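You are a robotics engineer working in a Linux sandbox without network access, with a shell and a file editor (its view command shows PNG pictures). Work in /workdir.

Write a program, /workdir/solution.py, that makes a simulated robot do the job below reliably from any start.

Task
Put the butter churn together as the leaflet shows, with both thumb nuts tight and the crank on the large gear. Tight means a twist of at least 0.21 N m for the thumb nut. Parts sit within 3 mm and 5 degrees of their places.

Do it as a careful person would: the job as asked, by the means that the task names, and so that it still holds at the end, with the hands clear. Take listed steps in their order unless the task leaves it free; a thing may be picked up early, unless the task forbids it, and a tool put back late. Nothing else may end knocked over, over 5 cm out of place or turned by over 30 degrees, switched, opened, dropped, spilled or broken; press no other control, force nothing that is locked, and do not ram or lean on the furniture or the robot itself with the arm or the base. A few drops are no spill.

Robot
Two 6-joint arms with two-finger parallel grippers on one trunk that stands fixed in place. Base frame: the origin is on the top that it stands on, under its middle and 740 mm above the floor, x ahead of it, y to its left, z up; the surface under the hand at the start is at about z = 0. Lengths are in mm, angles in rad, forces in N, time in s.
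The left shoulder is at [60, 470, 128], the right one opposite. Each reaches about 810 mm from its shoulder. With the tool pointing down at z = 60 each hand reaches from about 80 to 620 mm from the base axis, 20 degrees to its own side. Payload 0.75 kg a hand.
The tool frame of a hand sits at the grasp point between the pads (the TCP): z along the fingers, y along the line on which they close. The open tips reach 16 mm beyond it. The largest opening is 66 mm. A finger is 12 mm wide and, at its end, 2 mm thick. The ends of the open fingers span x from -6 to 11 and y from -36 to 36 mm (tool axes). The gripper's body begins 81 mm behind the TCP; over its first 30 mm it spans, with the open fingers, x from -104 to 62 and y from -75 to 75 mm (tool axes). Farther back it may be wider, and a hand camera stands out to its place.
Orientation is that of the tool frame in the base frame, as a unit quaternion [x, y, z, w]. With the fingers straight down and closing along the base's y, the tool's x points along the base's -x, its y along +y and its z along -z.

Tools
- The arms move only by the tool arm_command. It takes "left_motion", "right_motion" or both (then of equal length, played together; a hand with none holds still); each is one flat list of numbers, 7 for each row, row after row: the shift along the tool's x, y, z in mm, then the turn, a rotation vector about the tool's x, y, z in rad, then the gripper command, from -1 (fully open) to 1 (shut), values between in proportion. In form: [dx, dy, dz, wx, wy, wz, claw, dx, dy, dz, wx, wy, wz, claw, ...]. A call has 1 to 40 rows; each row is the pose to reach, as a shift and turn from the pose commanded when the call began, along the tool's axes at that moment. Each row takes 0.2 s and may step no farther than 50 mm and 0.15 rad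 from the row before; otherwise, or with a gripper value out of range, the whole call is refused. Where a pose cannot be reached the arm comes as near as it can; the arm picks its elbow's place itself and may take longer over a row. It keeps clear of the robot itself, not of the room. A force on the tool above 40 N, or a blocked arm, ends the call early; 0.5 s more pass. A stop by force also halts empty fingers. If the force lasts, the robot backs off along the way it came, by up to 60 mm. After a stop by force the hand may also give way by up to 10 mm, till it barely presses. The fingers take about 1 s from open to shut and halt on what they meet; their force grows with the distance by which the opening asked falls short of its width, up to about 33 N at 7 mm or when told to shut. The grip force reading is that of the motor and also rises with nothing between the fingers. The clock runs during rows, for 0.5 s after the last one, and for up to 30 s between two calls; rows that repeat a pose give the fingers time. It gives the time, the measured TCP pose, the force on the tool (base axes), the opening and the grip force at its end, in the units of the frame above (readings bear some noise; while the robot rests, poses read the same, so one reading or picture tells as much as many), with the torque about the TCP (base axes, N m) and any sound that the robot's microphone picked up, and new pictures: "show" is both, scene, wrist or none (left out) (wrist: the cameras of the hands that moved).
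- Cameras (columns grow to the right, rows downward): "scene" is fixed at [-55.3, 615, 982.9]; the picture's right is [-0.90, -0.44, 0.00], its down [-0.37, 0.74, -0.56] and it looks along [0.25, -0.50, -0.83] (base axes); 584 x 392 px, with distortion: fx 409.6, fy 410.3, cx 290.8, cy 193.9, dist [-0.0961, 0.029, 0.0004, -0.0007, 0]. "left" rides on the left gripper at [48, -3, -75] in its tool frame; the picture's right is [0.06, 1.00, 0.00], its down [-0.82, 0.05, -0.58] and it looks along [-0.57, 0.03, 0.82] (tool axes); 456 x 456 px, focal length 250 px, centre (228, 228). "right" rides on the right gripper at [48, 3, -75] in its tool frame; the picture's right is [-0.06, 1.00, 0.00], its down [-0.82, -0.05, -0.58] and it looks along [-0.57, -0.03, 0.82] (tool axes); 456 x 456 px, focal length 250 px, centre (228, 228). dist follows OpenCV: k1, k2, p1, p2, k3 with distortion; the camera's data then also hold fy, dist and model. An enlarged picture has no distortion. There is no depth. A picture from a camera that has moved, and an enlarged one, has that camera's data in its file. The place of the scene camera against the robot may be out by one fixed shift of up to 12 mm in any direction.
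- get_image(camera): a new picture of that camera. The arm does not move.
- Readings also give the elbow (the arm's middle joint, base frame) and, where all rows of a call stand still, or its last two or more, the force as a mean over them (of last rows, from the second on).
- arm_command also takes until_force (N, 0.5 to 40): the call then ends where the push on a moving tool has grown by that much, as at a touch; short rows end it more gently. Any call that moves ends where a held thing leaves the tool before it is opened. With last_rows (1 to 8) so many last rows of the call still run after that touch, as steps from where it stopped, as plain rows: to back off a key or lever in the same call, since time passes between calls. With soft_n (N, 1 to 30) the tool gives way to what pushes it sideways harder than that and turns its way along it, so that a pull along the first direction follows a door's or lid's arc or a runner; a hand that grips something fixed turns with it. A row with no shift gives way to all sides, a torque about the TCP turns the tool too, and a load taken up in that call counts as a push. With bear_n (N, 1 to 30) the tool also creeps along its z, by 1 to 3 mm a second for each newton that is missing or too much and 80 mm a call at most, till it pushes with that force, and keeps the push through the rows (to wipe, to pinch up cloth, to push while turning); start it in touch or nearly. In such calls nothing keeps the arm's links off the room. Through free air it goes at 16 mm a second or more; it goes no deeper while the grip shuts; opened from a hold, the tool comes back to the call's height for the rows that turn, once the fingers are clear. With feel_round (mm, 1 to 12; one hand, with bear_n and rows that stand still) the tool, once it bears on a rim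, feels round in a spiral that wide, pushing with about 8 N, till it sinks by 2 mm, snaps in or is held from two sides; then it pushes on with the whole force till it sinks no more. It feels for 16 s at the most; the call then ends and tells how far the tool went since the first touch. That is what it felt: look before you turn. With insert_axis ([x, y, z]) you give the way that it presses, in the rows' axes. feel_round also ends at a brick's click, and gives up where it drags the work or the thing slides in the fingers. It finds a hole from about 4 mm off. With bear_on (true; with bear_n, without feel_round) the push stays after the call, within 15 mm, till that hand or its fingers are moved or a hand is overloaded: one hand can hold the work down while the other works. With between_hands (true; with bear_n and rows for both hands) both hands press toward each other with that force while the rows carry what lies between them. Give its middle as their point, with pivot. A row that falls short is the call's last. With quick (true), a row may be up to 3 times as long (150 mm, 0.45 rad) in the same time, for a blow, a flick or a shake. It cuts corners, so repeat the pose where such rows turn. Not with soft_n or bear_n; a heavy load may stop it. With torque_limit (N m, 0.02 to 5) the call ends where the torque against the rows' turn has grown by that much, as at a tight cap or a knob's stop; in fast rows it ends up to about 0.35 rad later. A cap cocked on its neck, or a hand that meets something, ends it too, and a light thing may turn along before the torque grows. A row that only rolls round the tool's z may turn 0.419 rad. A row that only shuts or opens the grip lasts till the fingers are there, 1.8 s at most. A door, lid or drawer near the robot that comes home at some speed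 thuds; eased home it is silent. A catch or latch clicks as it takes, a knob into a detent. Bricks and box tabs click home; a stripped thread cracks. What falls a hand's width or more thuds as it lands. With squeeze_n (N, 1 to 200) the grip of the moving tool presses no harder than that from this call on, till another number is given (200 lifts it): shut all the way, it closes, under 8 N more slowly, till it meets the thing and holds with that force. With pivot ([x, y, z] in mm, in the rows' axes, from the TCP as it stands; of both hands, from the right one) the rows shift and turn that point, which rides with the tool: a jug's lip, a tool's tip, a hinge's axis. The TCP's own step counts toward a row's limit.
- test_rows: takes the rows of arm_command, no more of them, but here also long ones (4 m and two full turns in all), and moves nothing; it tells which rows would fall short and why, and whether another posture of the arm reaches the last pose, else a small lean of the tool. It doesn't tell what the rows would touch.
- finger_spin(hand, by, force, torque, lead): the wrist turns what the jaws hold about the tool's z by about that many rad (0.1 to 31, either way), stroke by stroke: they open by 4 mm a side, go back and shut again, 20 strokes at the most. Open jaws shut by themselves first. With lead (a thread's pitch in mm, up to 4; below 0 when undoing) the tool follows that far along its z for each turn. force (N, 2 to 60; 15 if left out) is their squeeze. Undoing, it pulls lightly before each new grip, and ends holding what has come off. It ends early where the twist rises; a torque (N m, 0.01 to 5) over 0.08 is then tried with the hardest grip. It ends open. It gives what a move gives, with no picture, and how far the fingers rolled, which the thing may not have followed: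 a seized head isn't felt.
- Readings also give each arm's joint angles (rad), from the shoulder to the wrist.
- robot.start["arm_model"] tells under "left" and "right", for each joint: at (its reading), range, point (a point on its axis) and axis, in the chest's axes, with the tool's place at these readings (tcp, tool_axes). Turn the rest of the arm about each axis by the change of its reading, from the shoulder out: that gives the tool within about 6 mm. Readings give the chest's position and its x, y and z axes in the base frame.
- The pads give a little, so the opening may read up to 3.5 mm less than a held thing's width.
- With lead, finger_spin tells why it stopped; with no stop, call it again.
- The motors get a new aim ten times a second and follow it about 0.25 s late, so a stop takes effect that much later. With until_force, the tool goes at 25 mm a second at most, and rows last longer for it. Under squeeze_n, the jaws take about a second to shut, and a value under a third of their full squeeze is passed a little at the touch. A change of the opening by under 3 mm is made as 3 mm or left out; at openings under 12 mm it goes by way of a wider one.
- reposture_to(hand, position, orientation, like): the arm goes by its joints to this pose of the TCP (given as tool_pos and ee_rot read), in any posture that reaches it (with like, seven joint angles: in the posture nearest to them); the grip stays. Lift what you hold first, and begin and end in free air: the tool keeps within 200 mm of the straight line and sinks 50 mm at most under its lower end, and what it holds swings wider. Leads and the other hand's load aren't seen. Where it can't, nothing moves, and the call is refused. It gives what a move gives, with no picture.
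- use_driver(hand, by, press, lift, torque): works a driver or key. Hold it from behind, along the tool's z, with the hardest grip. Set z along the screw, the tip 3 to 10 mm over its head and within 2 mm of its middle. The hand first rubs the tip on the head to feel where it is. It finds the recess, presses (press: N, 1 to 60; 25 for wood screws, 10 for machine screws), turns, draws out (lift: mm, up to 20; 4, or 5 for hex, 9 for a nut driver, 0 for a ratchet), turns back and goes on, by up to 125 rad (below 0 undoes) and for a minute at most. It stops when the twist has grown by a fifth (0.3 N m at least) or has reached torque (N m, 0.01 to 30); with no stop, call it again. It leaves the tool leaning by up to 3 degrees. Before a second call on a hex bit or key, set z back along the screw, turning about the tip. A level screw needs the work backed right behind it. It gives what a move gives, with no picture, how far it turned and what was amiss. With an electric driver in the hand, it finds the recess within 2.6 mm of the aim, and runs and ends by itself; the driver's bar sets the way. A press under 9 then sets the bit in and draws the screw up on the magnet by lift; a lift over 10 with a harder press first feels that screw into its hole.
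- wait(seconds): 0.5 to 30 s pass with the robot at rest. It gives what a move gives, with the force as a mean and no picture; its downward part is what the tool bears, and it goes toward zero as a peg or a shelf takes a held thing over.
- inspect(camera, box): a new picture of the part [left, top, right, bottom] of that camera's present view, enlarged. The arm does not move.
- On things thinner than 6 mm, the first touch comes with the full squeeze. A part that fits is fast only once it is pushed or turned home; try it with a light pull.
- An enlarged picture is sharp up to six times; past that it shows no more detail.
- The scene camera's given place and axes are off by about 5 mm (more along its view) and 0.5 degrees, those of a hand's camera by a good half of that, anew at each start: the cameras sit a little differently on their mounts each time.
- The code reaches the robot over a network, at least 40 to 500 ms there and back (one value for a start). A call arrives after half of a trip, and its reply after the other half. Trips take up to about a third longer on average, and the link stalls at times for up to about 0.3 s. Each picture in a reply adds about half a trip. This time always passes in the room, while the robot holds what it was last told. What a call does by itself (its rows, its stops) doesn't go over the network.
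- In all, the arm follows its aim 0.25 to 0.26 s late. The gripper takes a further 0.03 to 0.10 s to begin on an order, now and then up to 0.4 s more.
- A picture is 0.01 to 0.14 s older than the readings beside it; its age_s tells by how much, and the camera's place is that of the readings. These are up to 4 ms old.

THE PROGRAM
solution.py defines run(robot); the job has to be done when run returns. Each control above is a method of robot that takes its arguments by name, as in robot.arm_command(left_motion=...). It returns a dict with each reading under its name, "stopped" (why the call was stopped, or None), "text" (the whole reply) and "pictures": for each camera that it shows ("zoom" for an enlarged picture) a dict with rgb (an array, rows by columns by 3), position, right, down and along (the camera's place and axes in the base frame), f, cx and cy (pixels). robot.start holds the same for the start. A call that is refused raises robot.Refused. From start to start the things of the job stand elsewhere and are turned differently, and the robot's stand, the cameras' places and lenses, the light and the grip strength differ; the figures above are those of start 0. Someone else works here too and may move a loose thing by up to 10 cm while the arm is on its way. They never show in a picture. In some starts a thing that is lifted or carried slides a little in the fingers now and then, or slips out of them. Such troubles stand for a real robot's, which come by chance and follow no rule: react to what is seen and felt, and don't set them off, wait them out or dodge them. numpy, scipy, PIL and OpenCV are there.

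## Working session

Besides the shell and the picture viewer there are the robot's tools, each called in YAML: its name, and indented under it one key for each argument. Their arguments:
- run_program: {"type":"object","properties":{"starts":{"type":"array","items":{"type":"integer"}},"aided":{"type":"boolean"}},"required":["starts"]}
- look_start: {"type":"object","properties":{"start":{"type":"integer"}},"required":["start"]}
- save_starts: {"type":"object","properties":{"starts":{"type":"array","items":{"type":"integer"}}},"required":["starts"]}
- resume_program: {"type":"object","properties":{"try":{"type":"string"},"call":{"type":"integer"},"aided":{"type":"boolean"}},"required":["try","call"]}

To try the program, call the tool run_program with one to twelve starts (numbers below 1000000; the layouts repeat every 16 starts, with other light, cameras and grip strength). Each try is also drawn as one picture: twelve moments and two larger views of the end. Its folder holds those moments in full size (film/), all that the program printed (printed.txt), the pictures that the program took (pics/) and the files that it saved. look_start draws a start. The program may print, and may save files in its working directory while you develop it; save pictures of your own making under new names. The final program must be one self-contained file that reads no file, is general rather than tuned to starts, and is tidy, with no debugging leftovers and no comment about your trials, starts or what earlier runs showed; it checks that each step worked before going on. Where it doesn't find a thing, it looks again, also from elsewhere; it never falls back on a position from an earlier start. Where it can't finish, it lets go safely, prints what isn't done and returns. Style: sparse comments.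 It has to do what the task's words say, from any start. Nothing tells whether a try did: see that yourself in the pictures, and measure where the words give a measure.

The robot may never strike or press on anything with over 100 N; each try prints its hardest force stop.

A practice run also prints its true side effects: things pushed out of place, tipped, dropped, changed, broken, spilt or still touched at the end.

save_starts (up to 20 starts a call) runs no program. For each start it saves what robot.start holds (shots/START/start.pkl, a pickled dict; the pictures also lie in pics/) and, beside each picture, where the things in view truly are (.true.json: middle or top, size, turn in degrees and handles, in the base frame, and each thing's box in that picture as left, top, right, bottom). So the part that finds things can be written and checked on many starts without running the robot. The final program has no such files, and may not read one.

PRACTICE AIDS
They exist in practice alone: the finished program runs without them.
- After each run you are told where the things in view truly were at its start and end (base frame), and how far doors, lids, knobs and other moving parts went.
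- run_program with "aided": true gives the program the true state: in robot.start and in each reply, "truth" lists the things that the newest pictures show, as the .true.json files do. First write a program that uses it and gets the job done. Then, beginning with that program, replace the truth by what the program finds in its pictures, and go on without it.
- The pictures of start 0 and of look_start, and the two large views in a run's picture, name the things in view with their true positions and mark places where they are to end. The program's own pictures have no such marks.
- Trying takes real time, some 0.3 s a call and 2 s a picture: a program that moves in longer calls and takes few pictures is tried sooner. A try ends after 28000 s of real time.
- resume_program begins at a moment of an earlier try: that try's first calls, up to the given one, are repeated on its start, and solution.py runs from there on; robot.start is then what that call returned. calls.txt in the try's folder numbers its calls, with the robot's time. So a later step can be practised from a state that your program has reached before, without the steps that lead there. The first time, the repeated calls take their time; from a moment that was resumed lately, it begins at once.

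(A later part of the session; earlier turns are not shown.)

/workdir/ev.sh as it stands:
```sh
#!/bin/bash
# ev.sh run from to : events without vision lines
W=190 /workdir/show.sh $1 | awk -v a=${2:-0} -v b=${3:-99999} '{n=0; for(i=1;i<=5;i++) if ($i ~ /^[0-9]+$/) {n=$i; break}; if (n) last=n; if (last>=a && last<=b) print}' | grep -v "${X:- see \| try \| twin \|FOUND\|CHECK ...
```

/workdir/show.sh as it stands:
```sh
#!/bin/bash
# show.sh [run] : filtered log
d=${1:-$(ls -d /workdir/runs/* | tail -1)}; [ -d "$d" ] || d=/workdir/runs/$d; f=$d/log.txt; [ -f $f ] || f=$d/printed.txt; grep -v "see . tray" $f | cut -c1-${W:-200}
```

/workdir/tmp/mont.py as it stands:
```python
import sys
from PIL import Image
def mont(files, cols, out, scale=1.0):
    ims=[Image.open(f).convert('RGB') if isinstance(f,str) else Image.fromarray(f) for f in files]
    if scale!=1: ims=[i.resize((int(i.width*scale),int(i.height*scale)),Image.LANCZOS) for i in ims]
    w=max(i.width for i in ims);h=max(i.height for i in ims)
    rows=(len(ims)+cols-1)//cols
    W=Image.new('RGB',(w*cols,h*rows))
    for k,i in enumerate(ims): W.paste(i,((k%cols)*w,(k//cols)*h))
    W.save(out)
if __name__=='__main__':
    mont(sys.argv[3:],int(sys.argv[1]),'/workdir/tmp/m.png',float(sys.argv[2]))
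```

run_program:
  starts: [5,6,7,8,9,10]

```text
start 5: the program ran to its end; ended at 1049 s after 664 calls; force stops 0; side effects: none; picture: runs/027_start5/film.png
truly, at the start (base frame, mm): churn stand middle [311.0, -128.0, 82.0], turned -25.0 degrees; churn jar middle [449.0, 234.0, 64.0], turned -87.0 degrees; churn dasher middle [361.0, 367.0, 77.0], turned 127.0 degrees; churn lid middle [435.0, -382.0, 22.0], turned -91.0 degrees; small gear middle [343.0, -364.0, 14.0], turned -91.0 degrees; large gear middle [305.0, -304.0, 22.0], turned -91.0 degrees; thumb nut middle [359.0, 260.0, 12.0], turned 61.0 degrees; thumb nut middle [346.0, -445.0, 12.0], turned 89.0 degrees; teal prep tray middle [392.0, 287.0, 6.0], turned -87.0 degrees; grey prep tray middle [373.0, -380.0, 6.0], turned -91.0 degrees; napkin middle [326.0, -684.0, 18.0], its own corners [[304.0, -685.0, 1.0], [258.0, -757.0, 1.0], [353.0, -686.0, 1.0], [361.0, -560.0, 3.0]], 23% lying open
truly, at the end (base frame, mm): churn stand middle [309.0, -134.0, 82.0], turned -25.0 degrees; churn jar middle [309.0, -134.0, 76.0], turned -89.0 degrees; churn dasher middle [308.0, -133.0, 95.0], turned 19.0 degrees; churn lid middle [309.0, -133.0, 148.0], turned 155.0 degrees; small gear middle [308.0, -133.0, 158.0], turned -72.0 degrees; large gear middle [291.0, -169.0, 166.0], turned -28.0 degrees; churn crank middle [304.0, -146.0, 191.0], turned 62.0 degrees; thumb nut middle [232.0, -97.0, 155.0], turned -37.0 degrees; thumb nut middle [385.0, -170.0, 155.0], turned 109.0 degrees; grey prep tray middle [373.0, -380.0, 6.0], turned -91.0 degrees; napkin middle [326.0, -684.0, 18.0], its own corners [[304.0, -685.0, 1.0], [258.0, -757.0, 1.0], [353.0, -686.0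, 1.0], [361.0, -560.0, 3.0]], 23% lying open; teal prep tray middle [392.0, 287.0, 6.0], turned -87.0 degrees
DONE 664 calls, clock 1049.0 troubles ['the jar has shifted in the fingers', 'the jar has shifted in the fingers', 'the dasher is not where it was']

start 6: the program ran to its end; ended at 979 s after 522 calls; force stops 0; side effects: none; picture: runs/027_start6/film.png
truly, at the start (base frame, mm): churn stand middle [283.0, 36.0, 82.0], turned 136.0 degrees; churn jar middle [356.0, 330.0, 64.0], turned -96.0 degrees; churn dasher middle [236.0, 457.0, 77.0], turned -8.0 degrees; churn lid middle [380.0, -256.0, 22.0], turned -88.0 degrees; small gear middle [292.0, -260.0, 14.0], turned 13.0 degrees; large gear middle [261.0, -171.0, 22.0], turned -115.0 degrees; churn crank middle [235.0, -312.0, 26.0], turned -88.0 degrees; thumb nut middle [403.0, 439.0, 12.0], turned 169.0 degrees; thumb nut middle [282.0, -338.0, 12.0], turned -179.0 degrees; churn leaflet middle [563.0, 30.0, 133.0], turned -90.0 degrees; napkin middle [276.0, -584.0, 18.0], its own corners [[254.0, -585.0, 1.0], [208.0, -657.0, 1.0], [303.0, -586.0, 1.0], [311.0, -460.0, 3.0]], 23% lying open; grey prep tray middle [318.0, -259.0, 6.0], turned -88.0 degrees; teal prep tray middle [307.0, 390.0, 6.0], turned -96.0 degrees
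truly, at the end (base frame, mm): churn stand middle [284.0, 27.0, 82.0], turned 133.0 degrees; churn jar middle [284.0, 26.0, 76.0], turned -126.0 degrees; churn dasher middle [284.0, 27.0, 95.0], turned -77.0 degrees; churn lid middle [283.0, 27.0, 148.0], turned -47.0 degrees; small gear middle [292.0, -260.0, 14.0], turned 13.0 degrees; large gear middle [261.0, -171.0, 22.0], turned -115.0 degrees; churn crank middle [235.0, -312.0, 26.0], turned -88.0 degrees; thumb nut middle [385.0, 437.0, 17.0], turned 97.0 degrees; thumb nut middle [342.0, -35.0, 155.0], turned -172.0 degrees; teal prep tray middle [307.0, 390.0, 6.0], turned -96.0 degrees; napkin middle [276.0, -584.0, 18.0], its own corners [[254.0, -585.0, 1.0], [208.0, -657.0, 1.0], [303.0, -586.0, 1.0], [311.0, -460.0, 3.0]], 23% lying open
FAILED ['the left arm was stopped: stopped in row 7 (left hand): the '] , line 1604, in fit
    self.find_missing()
    ~~~~~~~~~~~~~~~~~^^
  File "solution.py", line 1248, in find_missing
    self.locate(thing)
    ~~~~~~~~~~~^^^^^^^
  File "solution.py", line 1243, in locate
    raise Halt("the %s is not to be seen" % thing.kind)
churn.Halt: the nut is not to be seen

start 7: the program ran to its end; ended at 1323 s after 735 calls; force stops 0; side effects: none; picture: runs/027_start7/film.png
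truly, at the start (base frame, mm): churn stand middle [293.0, 128.0, 82.0], turned 177.0 degrees; churn jar middle [239.0, 362.0, 64.0], turned 170.0 degrees; churn dasher middle [370.0, 382.0, 77.0], turned -45.0 degrees; churn lid middle [382.0, -249.0, 22.0], turned -92.0 degrees; small gear middle [290.0, -231.0, 14.0], turned -92.0 degrees; large gear middle [285.0, -158.0, 22.0], turned 174.0 degrees; churn crank middle [218.0, -200.0, 26.0], turned -104.0 degrees; thumb nut middle [292.0, -311.0, 12.0], turned 88.0 degrees; churn leaflet middle [563.0, 80.0, 133.0], turned -90.0 degrees; grey prep tray middle [320.0, -247.0, 6.0], turned -92.0 degrees; teal prep tray middle [310.0, 423.0, 6.0], turned -97.0 degrees
truly, at the end (base frame, mm): churn stand middle [296.0, 135.0, 82.0], turned 174.0 degrees; churn jar middle [296.0, 135.0, 76.0], turned 173.0 degrees; churn dasher middle [295.0, 135.0, 95.0], turned -51.0 degrees; churn lid middle [296.0, 135.0, 148.0], turned 174.0 degrees; small gear middle [295.0, 135.0, 158.0], turned -141.0 degrees; large gear middle [292.0, 95.0, 166.0], turned 81.0 degrees; churn crank middle [288.0, 69.0, 191.0], turned -99.0 degrees; thumb nut middle [211.0, 144.0, 155.0], turned -38.0 degrees; thumb nut middle [380.0, 127.0, 155.0], turned -24.0 degrees; napkin middle [276.0, -534.0, 18.0], its own corners [[254.0, -535.0, 1.0], [209.0, -607.0, 1.0], [303.0, -536.0, 1.0], [311.0, -410.0, 3.0]], 23% lying open; teal prep tray middle [310.0, 423.0, 6.0], turned -97.0 degrees; grey prep tray middle [320.0, -247.0, 6.0], turned -92.0 degrees
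DONE 735 calls, clock 1322.8 troubles ['the right arm was stopped: stopped in row 7 (right hand): th']

start 8: the program ran to its end; ended at 1027 s after 584 calls; force stops 0; side effects: none; picture: runs/027_start8/film.png
truly, at the start (base frame, mm): churn stand middle [408.0, -63.0, 82.0], turned -76.0 degrees; churn jar middle [406.0, 306.0, 64.0], turned -65.0 degrees; churn dasher middle [249.0, 379.0, 77.0], turned -85.0 degrees; churn lid middle [430.0, -340.0, 22.0], turned -90.0 degrees; small gear middle [334.0, -398.0, 14.0], turned 14.0 degrees; large gear middle [298.0, -265.0, 22.0], turned -90.0 degrees; churn crank middle [277.0, -402.0, 26.0], turned 81.0 degrees; thumb nut middle [307.0, 277.0, 12.0], turned 42.0 degrees; thumb nut middle [343.0, -448.0, 12.0], turned 106.0 degrees; teal prep tray middle [333.0, 333.0, 6.0], turned -65.0 degrees; grey prep tray middle [368.0, -340.0, 6.0], turned -90.0 degrees; napkin middle [326.0, -634.0, 18.0], its own corners [[304.0, -635.0, 1.0], [259.0, -707.0, 1.0], [353.0, -636.0, 1.0], [361.0, -510.0, 3.0]], 23% lying open
truly, at the end (base frame, mm): churn stand middle [403.0, -41.0, 82.0], turned -68.0 degrees; churn jar middle [402.0, -41.0, 76.0], turned -154.0 degrees; churn dasher middle [404.0, -41.0, 95.0], turned 142.0 degrees; churn lid middle [404.0, -40.0, 148.0], turned -68.0 degrees; small gear middle [404.0, -41.0, 158.0], turned 52.0 degrees; large gear middle [441.0, -25.0, 166.0], turned -15.0 degrees; churn crank middle [435.0, -51.0, 191.0], turned -105.0 degrees; thumb nut middle [371.0, 37.0, 155.0], turned 65.0 degrees; thumb nut middle [436.0, -120.0, 155.0], turned -146.0 degrees; napkin middle [326.0, -634.0, 18.0], its own corners [[304.0, -635.0,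 1.0], [259.0, -707.0, 1.0], [353.0, -636.0, 1.0], [361.0, -510.0, 3.0]], 23% lying open; teal prep tray middle [333.0, 333.0, 6.0], turned -65.0 degrees; grey prep tray middle [368.0, -340.0, 6.0], turned -90.0 degrees
DONE 584 calls, clock 1027.2 troubles []

start 9: the program ran to its end; ended at 1000 s after 550 calls; force stops 0; side effects: churn crank is still touched; picture: runs/027_start9/film.png
truly, at the start (base frame, mm): churn stand middle [358.0, 29.0, 82.0], turned 40.0 degrees; churn jar middle [427.0, 288.0, 64.0], turned -91.0 degrees; churn dasher middle [407.0, 419.0, 77.0], turned -148.0 degrees; churn lid middle [430.0, -340.0, 22.0], turned -90.0 degrees; small gear middle [338.0, -325.0, 14.0], turned -90.0 degrees; large gear middle [278.0, -257.0, 22.0], turned 103.0 degrees; churn crank middle [196.0, -346.0, 22.0], turned -73.0 degrees; thumb nut middle [342.0, 319.0, 12.0], turned -111.0 degrees; thumb nut middle [338.0, -390.0, 12.0], turned -174.0 degrees; grey prep tray middle [368.0, -340.0, 6.0], turned -90.0 degrees; churn leaflet middle [613.0, -20.0, 133.0], turned -90.0 degrees; teal prep tray middle [373.0, 344.0, 6.0], turned -91.0 degrees; napkin middle [326.0, -634.0, 18.0], its own corners [[304.0, -635.0, 1.0], [259.0, -707.0, 1.0], [353.0, -636.0, 1.0], [361.0, -510.0, 3.0]], 23% lying open
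truly, at the end (base frame, mm): churn stand middle [357.0, 32.0, 82.0], turned 44.0 degrees; churn jar middle [357.0, 32.0, 76.0], turned -110.0 degrees; churn dasher middle [356.0, 32.0, 95.0], turned 130.0 degrees; churn lid middle [357.0, 33.0, 148.0], turned -136.0 degrees; small gear middle [356.0, 32.0, 158.0], turned -144.0 degrees; large gear middle [385.0, 3.0, 166.0], turned 75.0 degrees; churn crank middle [378.0, -28.0, 242.0], turned -101.0 degrees; thumb nut middle [418.0, 92.0, 155.0], turned -153.0 degrees; thumb nut middle [296.0, -27.0, 155.0], turned -115.0 degrees; churn leaflet middle [613.0, -20.0, 133.0], turned -90.0 degrees; teal prep tray middle [373.0, 344.0, 6.0], turned -91.0 degrees; grey prep tray middle [368.0, -340.0, 6.0], turned -90.0 degrees
FAILED ['the crank does not go down', 'the crank cannot reach its place in this grip', 'the crank cannot reach its place in this grip', 'the crank cannot reach its place in this grip', 'the crank cannot reach its place in this grip', 'the crank cannot reach its place in this grip', 'the crank cannot reach its place in this grip', 'the crank cannot reach its place in this grip'] Traceback (most recent call last):
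  File "solution.py", line 1945, in run
    go(robot)
    ~~^^^^^^^
  File "solution.py", line 1959, in go
    B.persist(name, step)
    ~~~~~~~~~^^^^^^^^^^^^
  File "solution.py", line 1793, in persist
    raise Halt("no try worked")
churn.Halt: no try worked

start 10: the program ran to its end; ended at 376 s after 248 calls; force stops 0; side effects: churn jar is still touched; picture: runs/027_start10/film.png
truly, at the start (base frame, mm): churn stand middle [416.0, -23.0, 82.0], turned 97.0 degrees; churn jar middle [423.0, 295.0, 64.0], turned -90.0 degrees; churn dasher middle [292.0, 358.0, 77.0], turned -19.0 degrees; churn lid middle [432.0, -292.0, 22.0], turned -89.0 degrees; small gear middle [339.0, -278.0, 14.0], turned -89.0 degrees; large gear middle [298.0, -219.0, 22.0], turned -89.0 degrees; churn crank middle [185.0, -251.0, 22.0], turned 100.0 degrees; thumb nut middle [473.0, 403.0, 12.0], turned 160.0 degrees; thumb nut middle [345.0, -358.0, 12.0], turned 91.0 degrees; grey prep tray middle [370.0, -293.0, 6.0], turned -89.0 degrees; teal prep tray middle [368.0, 350.0, 6.0], turned -90.0 degrees; napkin middle [326.0, -584.0, 18.0], its own corners [[304.0, -585.0, 1.0], [259.0, -657.0, 1.0], [353.0, -586.0, 1.0], [361.0, -460.0, 3.0]], 23% lying open
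truly, at the end (base frame, mm): churn stand middle [417.0, -24.0, 82.0], turned 97.0 degrees; churn jar middle [422.0, -38.0, 84.0], turned -165.0 degrees; churn dasher middle [292.0, 358.0, 77.0], turned -19.0 degrees; churn lid middle [432.0, -292.0, 22.0], turned -89.0 degrees; small gear middle [339.0, -278.0, 14.0], turned -89.0 degrees; large gear middle [298.0, -219.0, 22.0], turned -89.0 degrees; churn crank middle [185.0, -251.0, 22.0], turned 100.0 degrees; thumb nut middle [473.0, 403.0, 12.0], turned 160.0 degrees; thumb nut middle [345.0, -358.0, 12.0], turned 91.0 degrees; churn leaflet middle [613.0, 30.0, 133.0], turned -90.0 degrees; grey prep tray middle [370.0, -293.0, 6.0], turned -89.0 degrees; napkin middle [326.0, -584.0, 18.0], its own corners [[304.0, -585.0, 1.0], [259.0, -657.0, 1.0], [353.0, -586.0, 1.0], [361.0, -460.0, 3.0]], 23% lying open; teal prep tray middle [368.0, 350.0, 6.0], turned -90.0 degrees
FAILED ['the jar does not go in', 'the jar does not go in', 'the jar cannot reach its place in this grip', 'the jar cannot reach its place in this grip', 'the jar cannot reach its place in this grip', 'the jar cannot reach its place in this grip', 'the jar cannot reach its place in this grip', 'the jar cannot reach its place in this grip'] Traceback (most recent call last):
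  File "solution.py", line 1945, in run
    go(robot)
    ~~^^^^^^^
  File "solution.py", line 1959, in go
    B.persist(name, step)
    ~~~~~~~~~^^^^^^^^^^^^
  File "solution.py", line 1793, in persist
    raise Halt("no try worked")
churn.Halt: no try worked
```

```bash
cd /workdir && X='FOUND\|CHECKP\| try \| twin ' ./ev.sh 027_start10 40 135 | cut -c1-130 | head -110
```

```text
    41 see r stand f250 n167 q0.86 m0.56 [ 0.19 -5.51 -2.55] [-0.63  0.   -0.07]
    41 see r lid f250 n213 q0.89 m0.13 [ 0.08 -1.27  1.95] [-0.04  0.13 -0.08]
    41 see r small gear f250 n68 q0.65 m0.54 [0.18 0.33 1.29] [ 0.02  0.03 -0.03]
    41 see r large gear f250 n117 q0.78 m0.51 [-0.07 -0.07 -0.19] [-0.02  0.04 -0.  ]
=== STEP put the jar in the stand 44
  [plan] 44 left jar cost 3.6 lean 12 yaw -39
  [plan] 44 right jar cost inf
    50 see l jar f250 n547 q0.91 m0.66 [-0.34  0.52  0.16] [-0.07 -0.07  1.55]
    50 see l nut f250 n32 q0.94 m0.50 [0.07 0.4  0.23] [ 0.11 -0.01 -0.08]
    51 see l jar f385 n551 q0.85 m0.66 [ 0.17  0.01 -0.2 ] [-0.02 -0.1   0.03]
    55 see l jar f357 n482 q0.85 m0.62 [ 0.24 -0.27 -0.19] [-0.18  0.03  1.04]
  [seize] 58 w 4.3 gf 32.7 off [-0.45 -0.08 -0.32  0.09  0.06  0.24]
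    60 see l jar f268 n411 q0.82 m0.61 [-2.15 -2.02 -1.3 ] [-1.51 -0.22  1.36]
  [gauge] 60 w 4.3 in hand (-17.3 -46.9 113.9 | -10.6 3.3 yaw -23.2)
    65 see l jar f272 n409 q0.81 m0.52 [-0.02 -0.73 -0.65] [-0.41  0.06 -1.2 ]
  [gauge] 65 w 4.3 in hand (-17.4 -46.9 114.0 | -10.7 2.9 yaw -23.3)
    66 see l stand f250 n329 q0.74 m0.00 [ 3.2  -0.85 -1.33] [-0.02 -0.06  0.03]
    66 see l jar f250 n411 q0.74 m0.51 [-0.18 -0.61  0.21] [-0.29  0.02 -1.3 ]
    66 see l large gear f250 n74 q0.85 m0.25 [ 0.8   0.14 -2.15] [ 0.   -0.27 -0.05]
    72 see l stand f393 n371 q0.60 m0.00 [ 0.17 -0.05  0.36] [ 0.05 -0.15 -0.02]
    72 see l jar f393 n437 q0.83 m0.55 [-0.98 -0.5  -0.43] [-0.2   0.47 -1.56]
  [approach] 72 (-1.3 -0.4 9.7 | 0.5 0.1 yaw -0.6) want yaw 0
    82 dip to 1.7 from [ 1.73 -0.47 13.26  0.04] got [0.82 0.01 6.88 0.16]
  [scrub] 83 r 1.0 [ 2.93  0.63  6.36 -0.  ]
    84 dip to 10.2 from [ 2.93  0.63  6.36 -0.  ] got [ 3.51  0.95  8.06 -0.03]
    85 see l stand f383 n362 q0.56 m0.00 [ 0.34 -0.13 -0.05] [-0.03 -0.11  0.01]
    85 see l jar f383 n414 q0.83 m0.55 [ 0.37 -0.2   0.19] [-0.1  -0.26 -1.1 ]
    87 dip to 1.7 from [ 0.18 -0.1   7.12 -0.27] got [ 0.22 -0.21  6.57 -0.25]
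  [scrub] 88 r 1.5 [-0.4   0.55  5.92 -0.4 ]
    89 dip to 10.2 from [-0.4   0.55  5.92 -0.4 ] got [ 0.04  1.35  7.31 -0.32]
    90 see l stand f389 n372 q0.69 m0.00 [0.56 0.01 0.13] [ 0.   -0.1  -0.02]
    90 see l jar f389 n353 q0.82 m0.59 [ 2.74 -0.07  0.95] [-0.05 -1.54  0.09]
    92 dip to 1.7 from [1.44 0.47 8.06 0.15] got [ 1.5   0.01  6.22 -0.26]
  [scrub] 93 r 1.0 [ 4.21  1.21  6.43 -0.2 ]
    94 dip to 10.2 from [ 4.21  1.21  6.43 -0.2 ] got [ 4.25  1.38  8.4  -0.26]
    95 see l stand f389 n368 q0.53 m0.00 [-0.01  0.07 -0.05] [-0.   -0.03 -0.03]
    95 see l jar f389 n385 q0.82 m0.58 [0.67 0.19 0.33] [ 0.08 -0.42 -0.81]
    105 dip to 1.7 from [-0.16  1.61  9.64  0.16] got [1.42 0.87 7.1  0.02]
  [scrub] 106 r 1.0 [2.87 1.27 6.25 0.04]
    107 dip to 10.2 from [2.87 1.27 6.25 0.04] got [ 2.24  0.95  7.47 -0.06]
    108 see l stand f389 n371 q0.65 m0.00 [-0.11 -0.07  0.16] [-0.04 -0.03 -0.01]
    108 see l jar f389 n340 q0.92 m0.59 [0.26 0.04 0.16] [ 0.03 -0.17  1.47]
    112 dip to 1.7 from [ 0.31 -0.92 10.82 -0.16] got [ 0.77 -1.15  6.54 -0.15]
  [scrub] 113 r 1.0 [ 2.59 -2.72  6.3   0.34]
    114 dip to 10.2 from [ 2.59 -2.72  6.3   0.34] got [ 2.44 -2.08  6.86  0.54]
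    115 see l stand f383 n373 q0.60 m0.00 [0.77 0.03 0.02] [-0.06 -0.08 -0.04]
    115 see l jar f383 n293 q0.92 m0.58 [-0.56 -0.1  -0.05] [-0.08  0.15  1.41]
    125 dip to 1.7 from [-2.55  0.31  8.27 -0.04] got [-2.66 -0.56  5.92  0.02]
  [scrub] 126 r 1.0 [-4.51 -0.58  4.57  0.07]
    127 dip to 10.2 from [-4.51 -0.58  4.57  0.07] got [-6.44 -0.81  5.8   0.15]
    128 see l stand f397 n362 q0.54 m0.00 [ 0.   -0.04 -0.13] [-0.02  0.04  0.  ]
    128 see l jar f397 n270 q0.97 m0.61 [ 3.72 -0.83  0.21] [-0.42 -1.9   1.05]
    132 dip to 1.7 from [-0.92 -1.67  6.3   0.13] got [-1.44 -1.63  5.08  0.22]
  [scrub] 133 r 1.0 [-2.2  -2.39  4.52  0.25]
    134 dip to 10.2 from [-2.2  -2.39  4.52  0.25] got [-2.34 -1.56  5.35  0.4 ]
    135 see l stand f395 n363 q0.56 m0.00 [-0.16 -0.08 -0.11] [ 0.18 -0.02 -0.05]
    135 see l jar f395 n287 q0.92 m0.61 [ 1.57 -0.2   0.18] [-0.11 -0.86  0.22]
```

```bash
cd /workdir && python3 tmp/mont.py 3 0.5 runs/027_start10/ov0066.jpg runs/027_start10/ov0072.jpg runs/027_start10/ov0085.jpg runs/027_start10/ov0095.jpg runs/027_start10/ov0128.jpg runs/027_start10/ov0135.jpg; grep "see . stand\|FOUND stand" runs/027_start10/log.txt | head -8;  X=' see \|FOUND\|CHECKP\| try \| twin \|dip to' ./ev.sh 027_start10 135 | cut -c1-130 | head -50
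```

```text
  10 FOUND stand (431.4 -16.3 -0.0 | -0.0 0.0 yaw -79.6)
    28 see l stand f250 n147 q0.89 m0.60 [-0.92  0.17 -1.19] [-0.03  0.11  0.01]
    35 see r stand f250 n325 q0.91 m0.42 [-12.51 -18.16  -4.07] [-0.78  0.04  3.74]
    41 see r stand f250 n167 q0.86 m0.56 [ 0.19 -5.51 -2.55] [-0.63  0.   -0.07]
    66 see l stand f250 n329 q0.74 m0.00 [ 3.2  -0.85 -1.33] [-0.02 -0.06  0.03]
    72 see l stand f393 n371 q0.60 m0.00 [ 0.17 -0.05  0.36] [ 0.05 -0.15 -0.02]
    85 see l stand f383 n362 q0.56 m0.00 [ 0.34 -0.13 -0.05] [-0.03 -0.11  0.01]
    90 see l stand f389 n372 q0.69 m0.00 [0.56 0.01 0.13] [ 0.   -0.1  -0.02]
  [scrub] 140 r 1.0 [ 2.76 -0.23  5.11 -0.31]
  [scrub] 146 r 1.0 [ 3.78  1.54  5.03 -0.43]
  [scrub] 153 r 1.0 [-0.31  1.14  4.68 -0.35]
  ## TROUBLE the jar does not go in
Could not yet put the jar in the stand: the jar does not go in
  [gauge] 158 w 4.3 in hand (-15.1 -47.4 113.8 | -6.5 1.2 yaw -22.0)
  [approach] 165 (-2.7 -0.3 11.5 | 0.3 -0.0 yaw -14.5) want yaw 345
  [scrub] 170 r 1.0 [ 1.71  1.    5.47 -0.39]
  [scrub] 179 r 1.5 [ 1.96 -0.39  4.75 -0.24]
  [scrub] 185 r 1.0 [ 4.35  0.12  5.42 -0.  ]
  [scrub] 190 r 1.0 [ 2.39  1.1   5.31 -0.11]
  [scrub] 197 r 1.0 [ 2.87 -1.42  5.22  0.18]
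  [scrub] 207 r 1.0 [2.05 0.64 5.52 0.14]
  [scrub] 212 r 1.0 [ 3.87 -2.49  4.49  0.42]
  [scrub] 224 r 1.0 [ 3.02 -2.16  4.7   0.24]
  [scrub] 233 r 1.0 [5.38 2.43 5.67 0.16]
  [scrub] 242 r 1.0 [4.65 1.93 5.92 0.82]
  ## TROUBLE the jar does not go in
Could not yet put the jar in the stand: the jar does not go in
  ## TROUBLE the jar cannot reach its place in this grip
Could not yet put the jar in the stand: the jar cannot reach its place in this grip
  ## TROUBLE the jar cannot reach its place in this grip
Could not yet put the jar in the stand: the jar cannot reach its place in this grip
  ## TROUBLE the jar cannot reach its place in this grip
Could not yet put the jar in the stand: the jar cannot reach its place in this grip
  ## TROUBLE the jar cannot reach its place in this grip
Could not yet put the jar in the stand: the jar cannot reach its place in this grip
  ## TROUBLE the jar cannot reach its place in this grip
Could not yet put the jar in the stand: the jar cannot reach its place in this grip
  ## TROUBLE the jar cannot reach its place in this grip
Could not yet put the jar in the stand: the jar cannot reach its place in this grip
Traceback (most recent call last):
  File "solution.py", line 1945, in run
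    go(robot)
    ~~^^^^^^^
  File "solution.py", line 1959, in go
    B.persist(name, step)
    ~~~~~~~~~^^^^^^^^^^^^
  File "solution.py", line 1793, in persist
```

View /workdir/tmp/m.png

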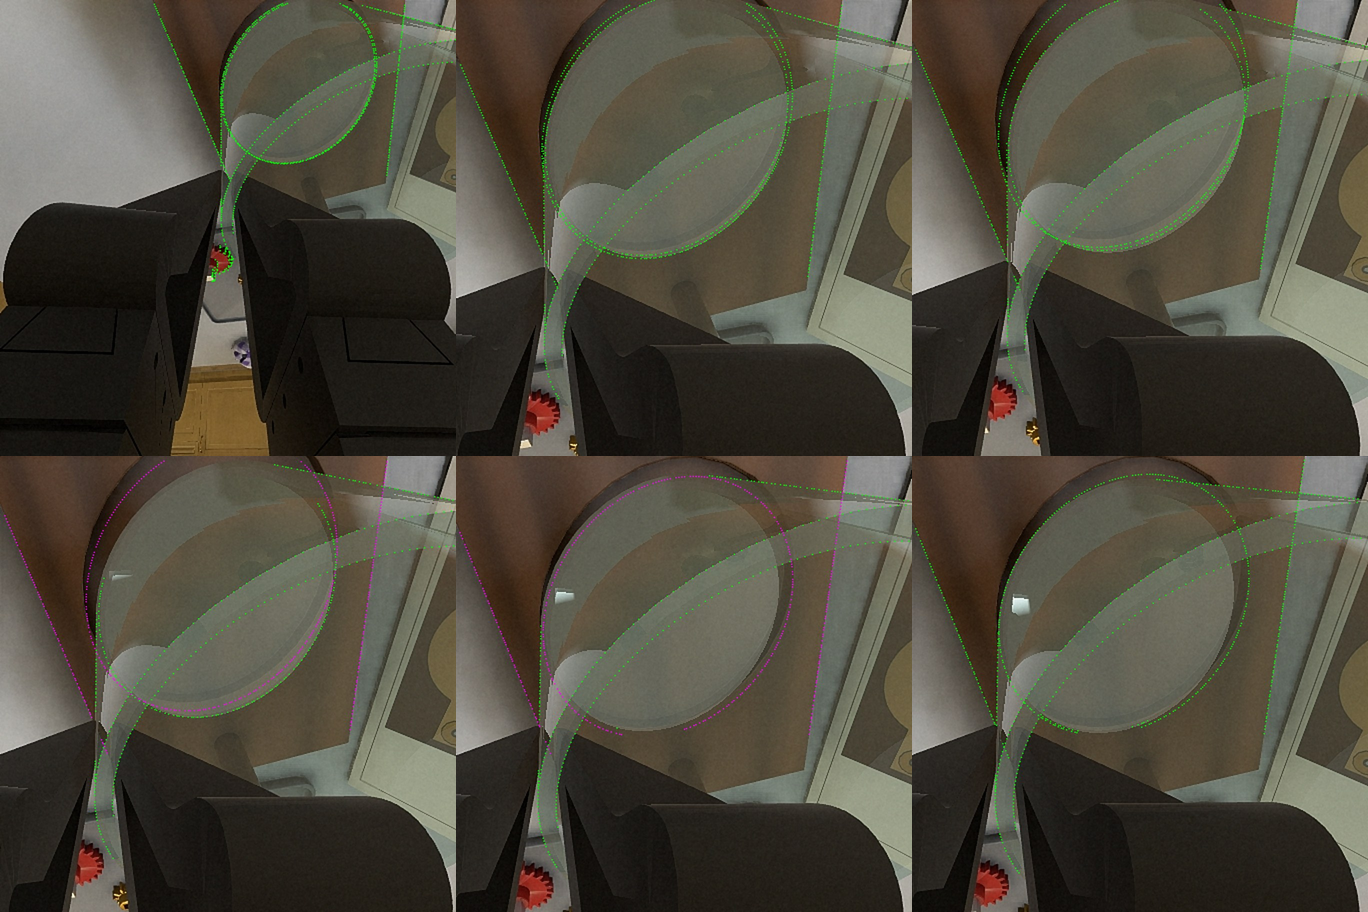

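```bash
cd /workdir && grep -n "STEP put on the crank" runs/027_start9/log.txt; X=' see . [sldnj][a-z]* f\|FOUND\|CHECKP\| try \| twin \|Could not\|small gear' ./ev.sh 027_start9 478 | cut -c1-130 | head -70; for r in runs/02[347]_*; do echo -n "$r "; awk '/gauge/{g++} g==2 && /see . stand/{print; n++; if(n==2) exit}' $r/log.txt | cut -c5-75 | tr '\n' ' '; echo; done
```

```text
438:=== STEP put on the crank 482
    478 see r large gear f308 n419 q0.61 m0.41 [-0.02 -0.09 -0.08] [-0.33  0.19  0.08]
  [lower] 478 (-0.8 0.2 0.6 | 0.3 0.1 yaw -56.5)
    482 see r large gear f410 n530 q0.67 m0.39 [-0.18  0.21 -1.44] [-0.08 -0.12 -0.16]
  [sits] 482 large gear True (-0.1 0.1 0.9 | 0.4 0.4 yaw -56.7)
=== STEP put on the crank 482
  [plan] 482 left crank cost inf
  [plan] 482 right crank cost 5.8 lean 12 yaw 107
    486 see r crank f250 n182 q0.87 m0.72 [-0.45 -0.45 -1.81] [0.42 0.07 0.  ]
    487 see r crank f780 n345 q0.89 m0.71 [-0.46  0.06 -0.39] [ 0.21  0.23 -0.05]
    489 see r crank f749 n338 q0.87 m0.69 [-0.4   0.15 -0.11] [0.04 0.13 0.  ]
  [seize] 497 w 16.4 gf 32.6 off [ 0.22 -2.29 -2.03  0.92 -0.07 -0.3 ]
    499 see r crank f629 n175 q0.85 m0.52 [-1.45 -1.08 -0.7 ] [ 0.16 -0.04  2.43]
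  [gauge] 499 w 16.4 in hand (28.5 -0.3 37.7 | 12.0 -1.3 yaw 177.8)
    503 see r crank f633 n176 q0.85 m0.36 [ 0.01  0.04 -0.18] [0.13 0.   0.11]
  [gauge] 503 w 16.4 in hand (28.5 -0.4 37.9 | 12.0 -1.2 yaw 177.7)
    504 see r large gear f250 n176 q0.82 m0.00 [ 0.03 -0.   -0.31] [0.11 0.08 0.02]
    504 see r crank f250 n122 q0.81 m0.41 [-0.12  0.02 -0.15] [-0.   -0.07 -0.01]
    505 see r large gear f395 n266 q0.79 m0.00 [-0.01  0.03 -0.17] [ 0.33  0.15 -0.11]
    505 see r crank f395 n159 q0.83 m0.42 [-0.02 -0.01 -0.06] [-0.02 -0.01  0.02]
    509 see r large gear f461 n41 q0.71 m0.00 [-0.05 -0.06 -0.01] [ 0.09  0.02 -0.03]
    509 see r crank f461 n164 q0.82 m0.43 [0.06 0.01 0.05] [-0.01 -0.03 -0.  ]
  [approach] 509 (-0.1 1.4 16.2 | -0.2 -0.2 yaw 89.7) want yaw 90
    515 dip to 8.0 from [ 0.59  0.05 17.49  0.07] got [-1.61 -0.84  9.17 -0.09]
    517 see r crank f441 n176 q0.81 m0.38 [-1.65 -0.51  1.89] [1.43 3.78 2.49]
  [lower] 517 (-0.0 -1.9 12.0 | 1.1 4.3 yaw 92.1)
    518 dip to 15.5 from [-0.04 -1.88 11.99  2.13] got [ 0.14 -1.32 12.47  2.13]
    526 dip to 7.0 from [-0.43  0.23 13.88 -0.14] got [-0.67 -1.    8.45 -0.14]
    528 see r crank f425 n184 q0.68 m0.46 [-1.73 -0.47  1.19] [0.22 3.99 1.01]
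  [lower] 528 (-1.1 -1.0 7.6 | 0.3 4.0 yaw 90.7)
    529 dip to 11.1 from [-1.08 -1.01  7.57  0.74] got [-1.72 -1.69 11.29  0.74]
    533 dip to 2.6 from [0.42 0.26 9.67 0.12] got [-0.83 -1.08  6.81  0.01]
  [scrub] 534 r 1.0 [-1.73 -0.31  1.71  0.31]
    536 see r large gear f408 n107 q0.30 m0.13 [-0.02  0.05  0.22] [-0.1   0.09  0.01]
    536 see r crank f408 n181 q0.69 m0.40 [-5.1  -0.55  3.46] [0.58 9.24 1.33]
  [lower] 536 (-1.0 -3.7 7.3 | 0.5 9.0 yaw 91.0)
    537 dip to 10.8 from [-1.03 -3.71  7.33  1.04] got [-1.11 -3.53  9.94  0.87]
    542 dip to 2.3 from [ 0.15  0.58 10.09  0.18] got [-0.97 -0.56  2.07  0.11]
  ## TROUBLE the crank does not go down
  ## TROUBLE the crank cannot reach its place in this grip
  ## TROUBLE the crank cannot reach its place in this grip
  ## TROUBLE the crank cannot reach its place in this grip
  ## TROUBLE the crank cannot reach its place in this grip
  ## TROUBLE the crank cannot reach its place in this grip
  ## TROUBLE the crank cannot reach its place in this grip
  ## TROUBLE the crank cannot reach its place in this grip
Traceback (most recent call last):
  File "solution.py", line 1945, in run
    go(robot)
    ~~^^^^^^^
  File "solution.py", line 1959, in go
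    B.persist(name, step)
    ~~~~~~~~~^^^^^^^^^^^^
  File "solution.py", line 1793, in persist

runs/023_start0 67 see l stand f250 n398 q0.88 m0.64 [2.31 0.94 0.19] [-0.25 -0.1   0.0 70 see l stand f405 n388 q0.91 m0.77 [-0.41  0.08 -0.08] [-0.06 -0.04 - 
runs/024_start1 79 see l stand f250 n358 q0.93 m0.37 [0.13 0.4  0.73] [ 0.05 -0.07  0.2 81 see l stand f410 n392 q0.88 m0.40 [-0.08  0.2  -0.13] [0.04 0.01 0.0 
runs/024_start2 65 see l stand f250 n351 q0.95 m0.00 [-1.08 -0.83  2.2 ] [-0.41  0.12 - 70 see l stand f408 n332 q0.84 m0.00 [0.32 0.24 0.35] [-0.08  0.09  0.0 
runs/024_start3 64 see l stand f250 n376 q0.94 m0.67 [-1.46  0.68 -1.28] [0.03 0.26 0.0 67 see l stand f405 n366 q0.91 m0.45 [-0.03  0.01  0.16] [0.   0.02 0.0 
runs/024_start4 67 see l stand f250 n324 q0.90 m0.00 [ 0.95  2.14 -2.17] [0.4  0.17 0.1 69 see l stand f372 n372 q0.80 m0.00 [-0.3  -0.53  0.43] [-0.12  0.07   
runs/027_start10 66 see l stand f250 n329 q0.74 m0.00 [ 3.2  -0.85 -1.33] [-0.02 -0.06   72 see l stand f393 n371 q0.60 m0.00 [ 0.17 -0.05  0.36] [ 0.05 -0.15 - 
runs/027_start5 
runs/027_start6 75 see l stand f250 n328 q0.92 m0.00 [ 0.13  0.63 -0.12] [ 0.07  0.   - 77 see l stand f402 n359 q0.91 m0.00 [-0.19  0.68  0.45] [ 0.05 -0.05   
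runs/027_start7 69 see l stand f250 n322 q0.90 m0.64 [ 0.15 -0.26  1.01] [-0.09  0.01 - 71 see l stand f395 n325 q0.86 m0.53 [-0.26 -0.21  0.07] [-0.06  0.05 - 
runs/027_start8 74 see l stand f250 n295 q0.86 m0.00 [-1.82  1.1  -1.57] [0.02 0.19 0.1 78 see l stand f366 n338 q0.84 m0.00 [ 0.39 -0.15  0.28] [-0.07  0.07 - 
runs/027_start9 73 see l stand f250 n345 q0.83 m0.00 [0.37 0.66 0.26] [-0.11 -0.05 -0.0 77 see l stand f390 n362 q0.75 m0.00 [-0.33 -0.01 -0.46] [-0.09  0.02   
```

```bash
cd /workdir && X='FOUND\|CHECKP\| try \| twin \|Could not' ./ev.sh 027_start5 44 100 | cut -c1-130 | grep -v "see . [nsldc][a-z ]* f250" | head -50; echo; grep -B12 -A1 "held thing left" runs/027_start6/log.txt | cut -c1-130 | head -18;  grep -B6 "!! STOP.*held thing left" runs/027_start7/log.txt | cut -c1-130; grep -A22 "!! STOP.*held thing left" runs/027_start7/log.txt | grep "FOUND\|plan" | cut -c1-130
```

```text
=== STEP put the jar in the stand 50
  [plan] 50 left jar cost 6.0 lean 24 yaw -41
  [plan] 50 right jar cost inf
    56 see l jar f250 n315 q0.85 m0.60 [ 0.54 -2.03  0.07] [-0.37 -0.25 -0.9 ]
    57 see l jar f389 n399 q0.82 m0.64 [ 0.42 -0.62 -0.38] [-0.22 -0.16  2.5 ]
    61 see l jar f379 n406 q0.72 m0.60 [ 0.52 -0.82 -0.08] [-0.27 -0.15  5.46]
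  [seize] 69 w 5.0 gf 33.0 off [ 1.18 -1.43  0.89  0.05  0.21  0.5 ]
    71 see l jar f289 n330 q0.47 m0.47 [ 11.1  -13.52   1.96] [-5.16 -6.54 -1.78]
    71 see l jar f289 n335 q0.36 m0.45 [ 1.48 -1.63 -1.77] [-0.27  0.03  0.32]
    71 see l jar f289 n341 q0.42 m0.52 [ 12.75 -14.43  -0.56] [-5.   -6.64  0.14]
  ## TROUBLE the jar has shifted in the fingers
    77 see l jar f289 n322 q0.48 m0.28 [-0.65  1.71  0.44] [ 0.61 -0.09  0.31]
    77 see l jar f289 n323 q0.46 m0.27 [-0.63  1.7   0.41] [ 0.62 -0.09  0.47]
    77 see l jar f289 n323 q0.47 m0.27 [-0.75  1.79  0.59] [ 0.59 -0.1   1.01]
  ## TROUBLE the jar has shifted in the fingers
    82 see l jar f289 n200 q0.90 m0.64 [ 0.42  0.72 -8.2 ] [-1.07 -1.27  0.39]
  [gauge] 82 w 4.7 in hand (33.7 36.3 120.5 | -15.3 15.2 yaw -44.7)
    83 see l jar f250 n199 q0.89 m0.64 [-0.17  0.03  0.02] [ 0.    0.07 -1.42]
    90 see l stand f348 n335 q0.86 m0.00 [-0.26 -0.17  0.31] [ 0.09 -0.14  0.05]
    90 see l jar f348 n206 q0.93 m0.64 [ 0.37  0.13 -0.19] [ 0.06 -0.22  0.6 ]
  [approach] 90 (-0.1 1.1 6.2 | 0.2 -0.4 yaw 30.3) want yaw 30
    91 dip to 10.2 from [-0.13  1.07  6.23  0.26] got [-0.82  1.6   6.95  0.23]
    99 dip to 1.7 from [-0.58  0.    5.83 -0.  ] got [-0.2   0.3   8.43  0.09]
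  [scrub] 100 r 1.0 [-0.46  0.44 -0.21  0.19]

  [tighten] 315 peak 0.40 w 24.8
== CHECKPOINT screw0 call 318
=== STEP reach the second stud 318
== CHECKPOINT reach1 call 318
=== STEP put on the second thumb nut 318
  [plan] 318 left nut cost 3.2 lean 0 yaw -87
  [plan] 318 right nut cost inf
    324 see l stand f250 n102 q0.80 m0.00 [-0.86 -0.52 -0.4 ] [ 0.03 -0.03 -0.16]
    324 see l nut f250 n98 q0.89 m0.81 [0.61 1.12 0.04] [-0.13  0.11  0.09]
    325 see l nut f1373 n138 q0.91 m0.80 [-0.   -0.06 -0.08] [0.08 0.3  0.12]
    327 see l nut f1175 n138 q0.93 m0.79 [ 0.24  0.05 -0.07] [0.01 0.25 0.06]
  [seize] 334 w 25.1 gf 32.8 off [-0.45  0.69 -0.06 -0.21  0.08 -0.44]
  !! STOP 335 stopped in row 7 (left hand): the held thing left the tool; the commanded pose is now the measured one
  >> 335 arm_command stopped in row 7 (left hand): the held thing left the tool; the commanded pose is now the measured one
  ## TROUBLE the left arm was stopped: stopped in row 7 (left hand): the held thing left the tool; the commanded pose is now the m
Could not yet put on the second thumb nut: the left arm was stopped: stopped in row 7 (left hand): the held thing left the tool; t
    341 see l stand f250 n114 q0.96 m0.75 [ 0.09 -0.11  0.02] [ 0.03 -0.06 -0.13]
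    629 see r large gear f250 n437 q0.76 m0.43 [-0.58  0.68  0.32] [ 0.06  0.06 -0.08]
    629 see r crank f250 n204 q0.96 m0.55 [-0.2  -0.27  0.14] [ 0.19 -0.01 -0.04]
    630 see r large gear f699 n535 q0.73 m0.43 [-0.1  -0.36  0.24] [ 0.24 -0.42 -0.14]
      630 twin large gear q0.75 c0.43 (287.7 -157.6 4.1 | 0.1 -0.4 yaw -6.3)
    632 see r large gear f658 n535 q0.74 m0.39 [ 0.3  -0.03  1.01] [ 0.02 -0.43 -0.06]
  [seize] 637 w 19.0 gf 24.5 off [ 0.2   0.13 -0.07  0.03 -0.08 -0.43]
  !! STOP 638 stopped in row 7 (right hand): the held thing left the tool; the commanded pose is now the measured one
  645 FOUND large gear (287.6 -158.1 4.9 | -1.0 -0.1 yaw -0.5)
  [plan] 645 left large gear cost 7.5 lean 24 yaw -61
  [plan] 645 right large gear cost 6.8 lean 24 yaw 165
```

```bash
cd /workdir && for r in runs/027_*; do echo -n "$r "; grep "\[tighten\]" $r/log.txt | cut -c13-40 | tr '\n' ';'; grep -m1 "\[seize\]" $r/log.txt | cut -c10-32; done; python3 tmp/mont.py 3 0.5 runs/027_start5/ov0061.jpg runs/027_start5/ov0071.jpg runs/027_start5/ov0077.jpg runs/027_start5/ov0082.jpg runs/027_start6/ov0327.jpg runs/027_start6/ov0341.jpg
```

```text
runs/027_start10  58 w 4.3 gf 32.7 off [
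runs/027_start5 394 peak 0.37 w 24.8;538 peak 0.39 w 25.1; 69 w 5.0 gf 33.0 off [
runs/027_start6 315 peak 0.40 w 24.8; 68 w 4.3 gf 33.2 off [
runs/027_start7 423 peak 0.38 w 24.1;549 peak 0.35 w 25.2; 62 w 3.7 gf 24.1 off [
runs/027_start8 334 peak 0.38 w 25.0;465 peak 0.37 w 25.0; 66 w 4.5 gf 33.4 off [
runs/027_start9 278 peak 0.40 w 25.0;398 peak 0.34 w 25.0; 66 w 3.6 gf 32.6 off [
```

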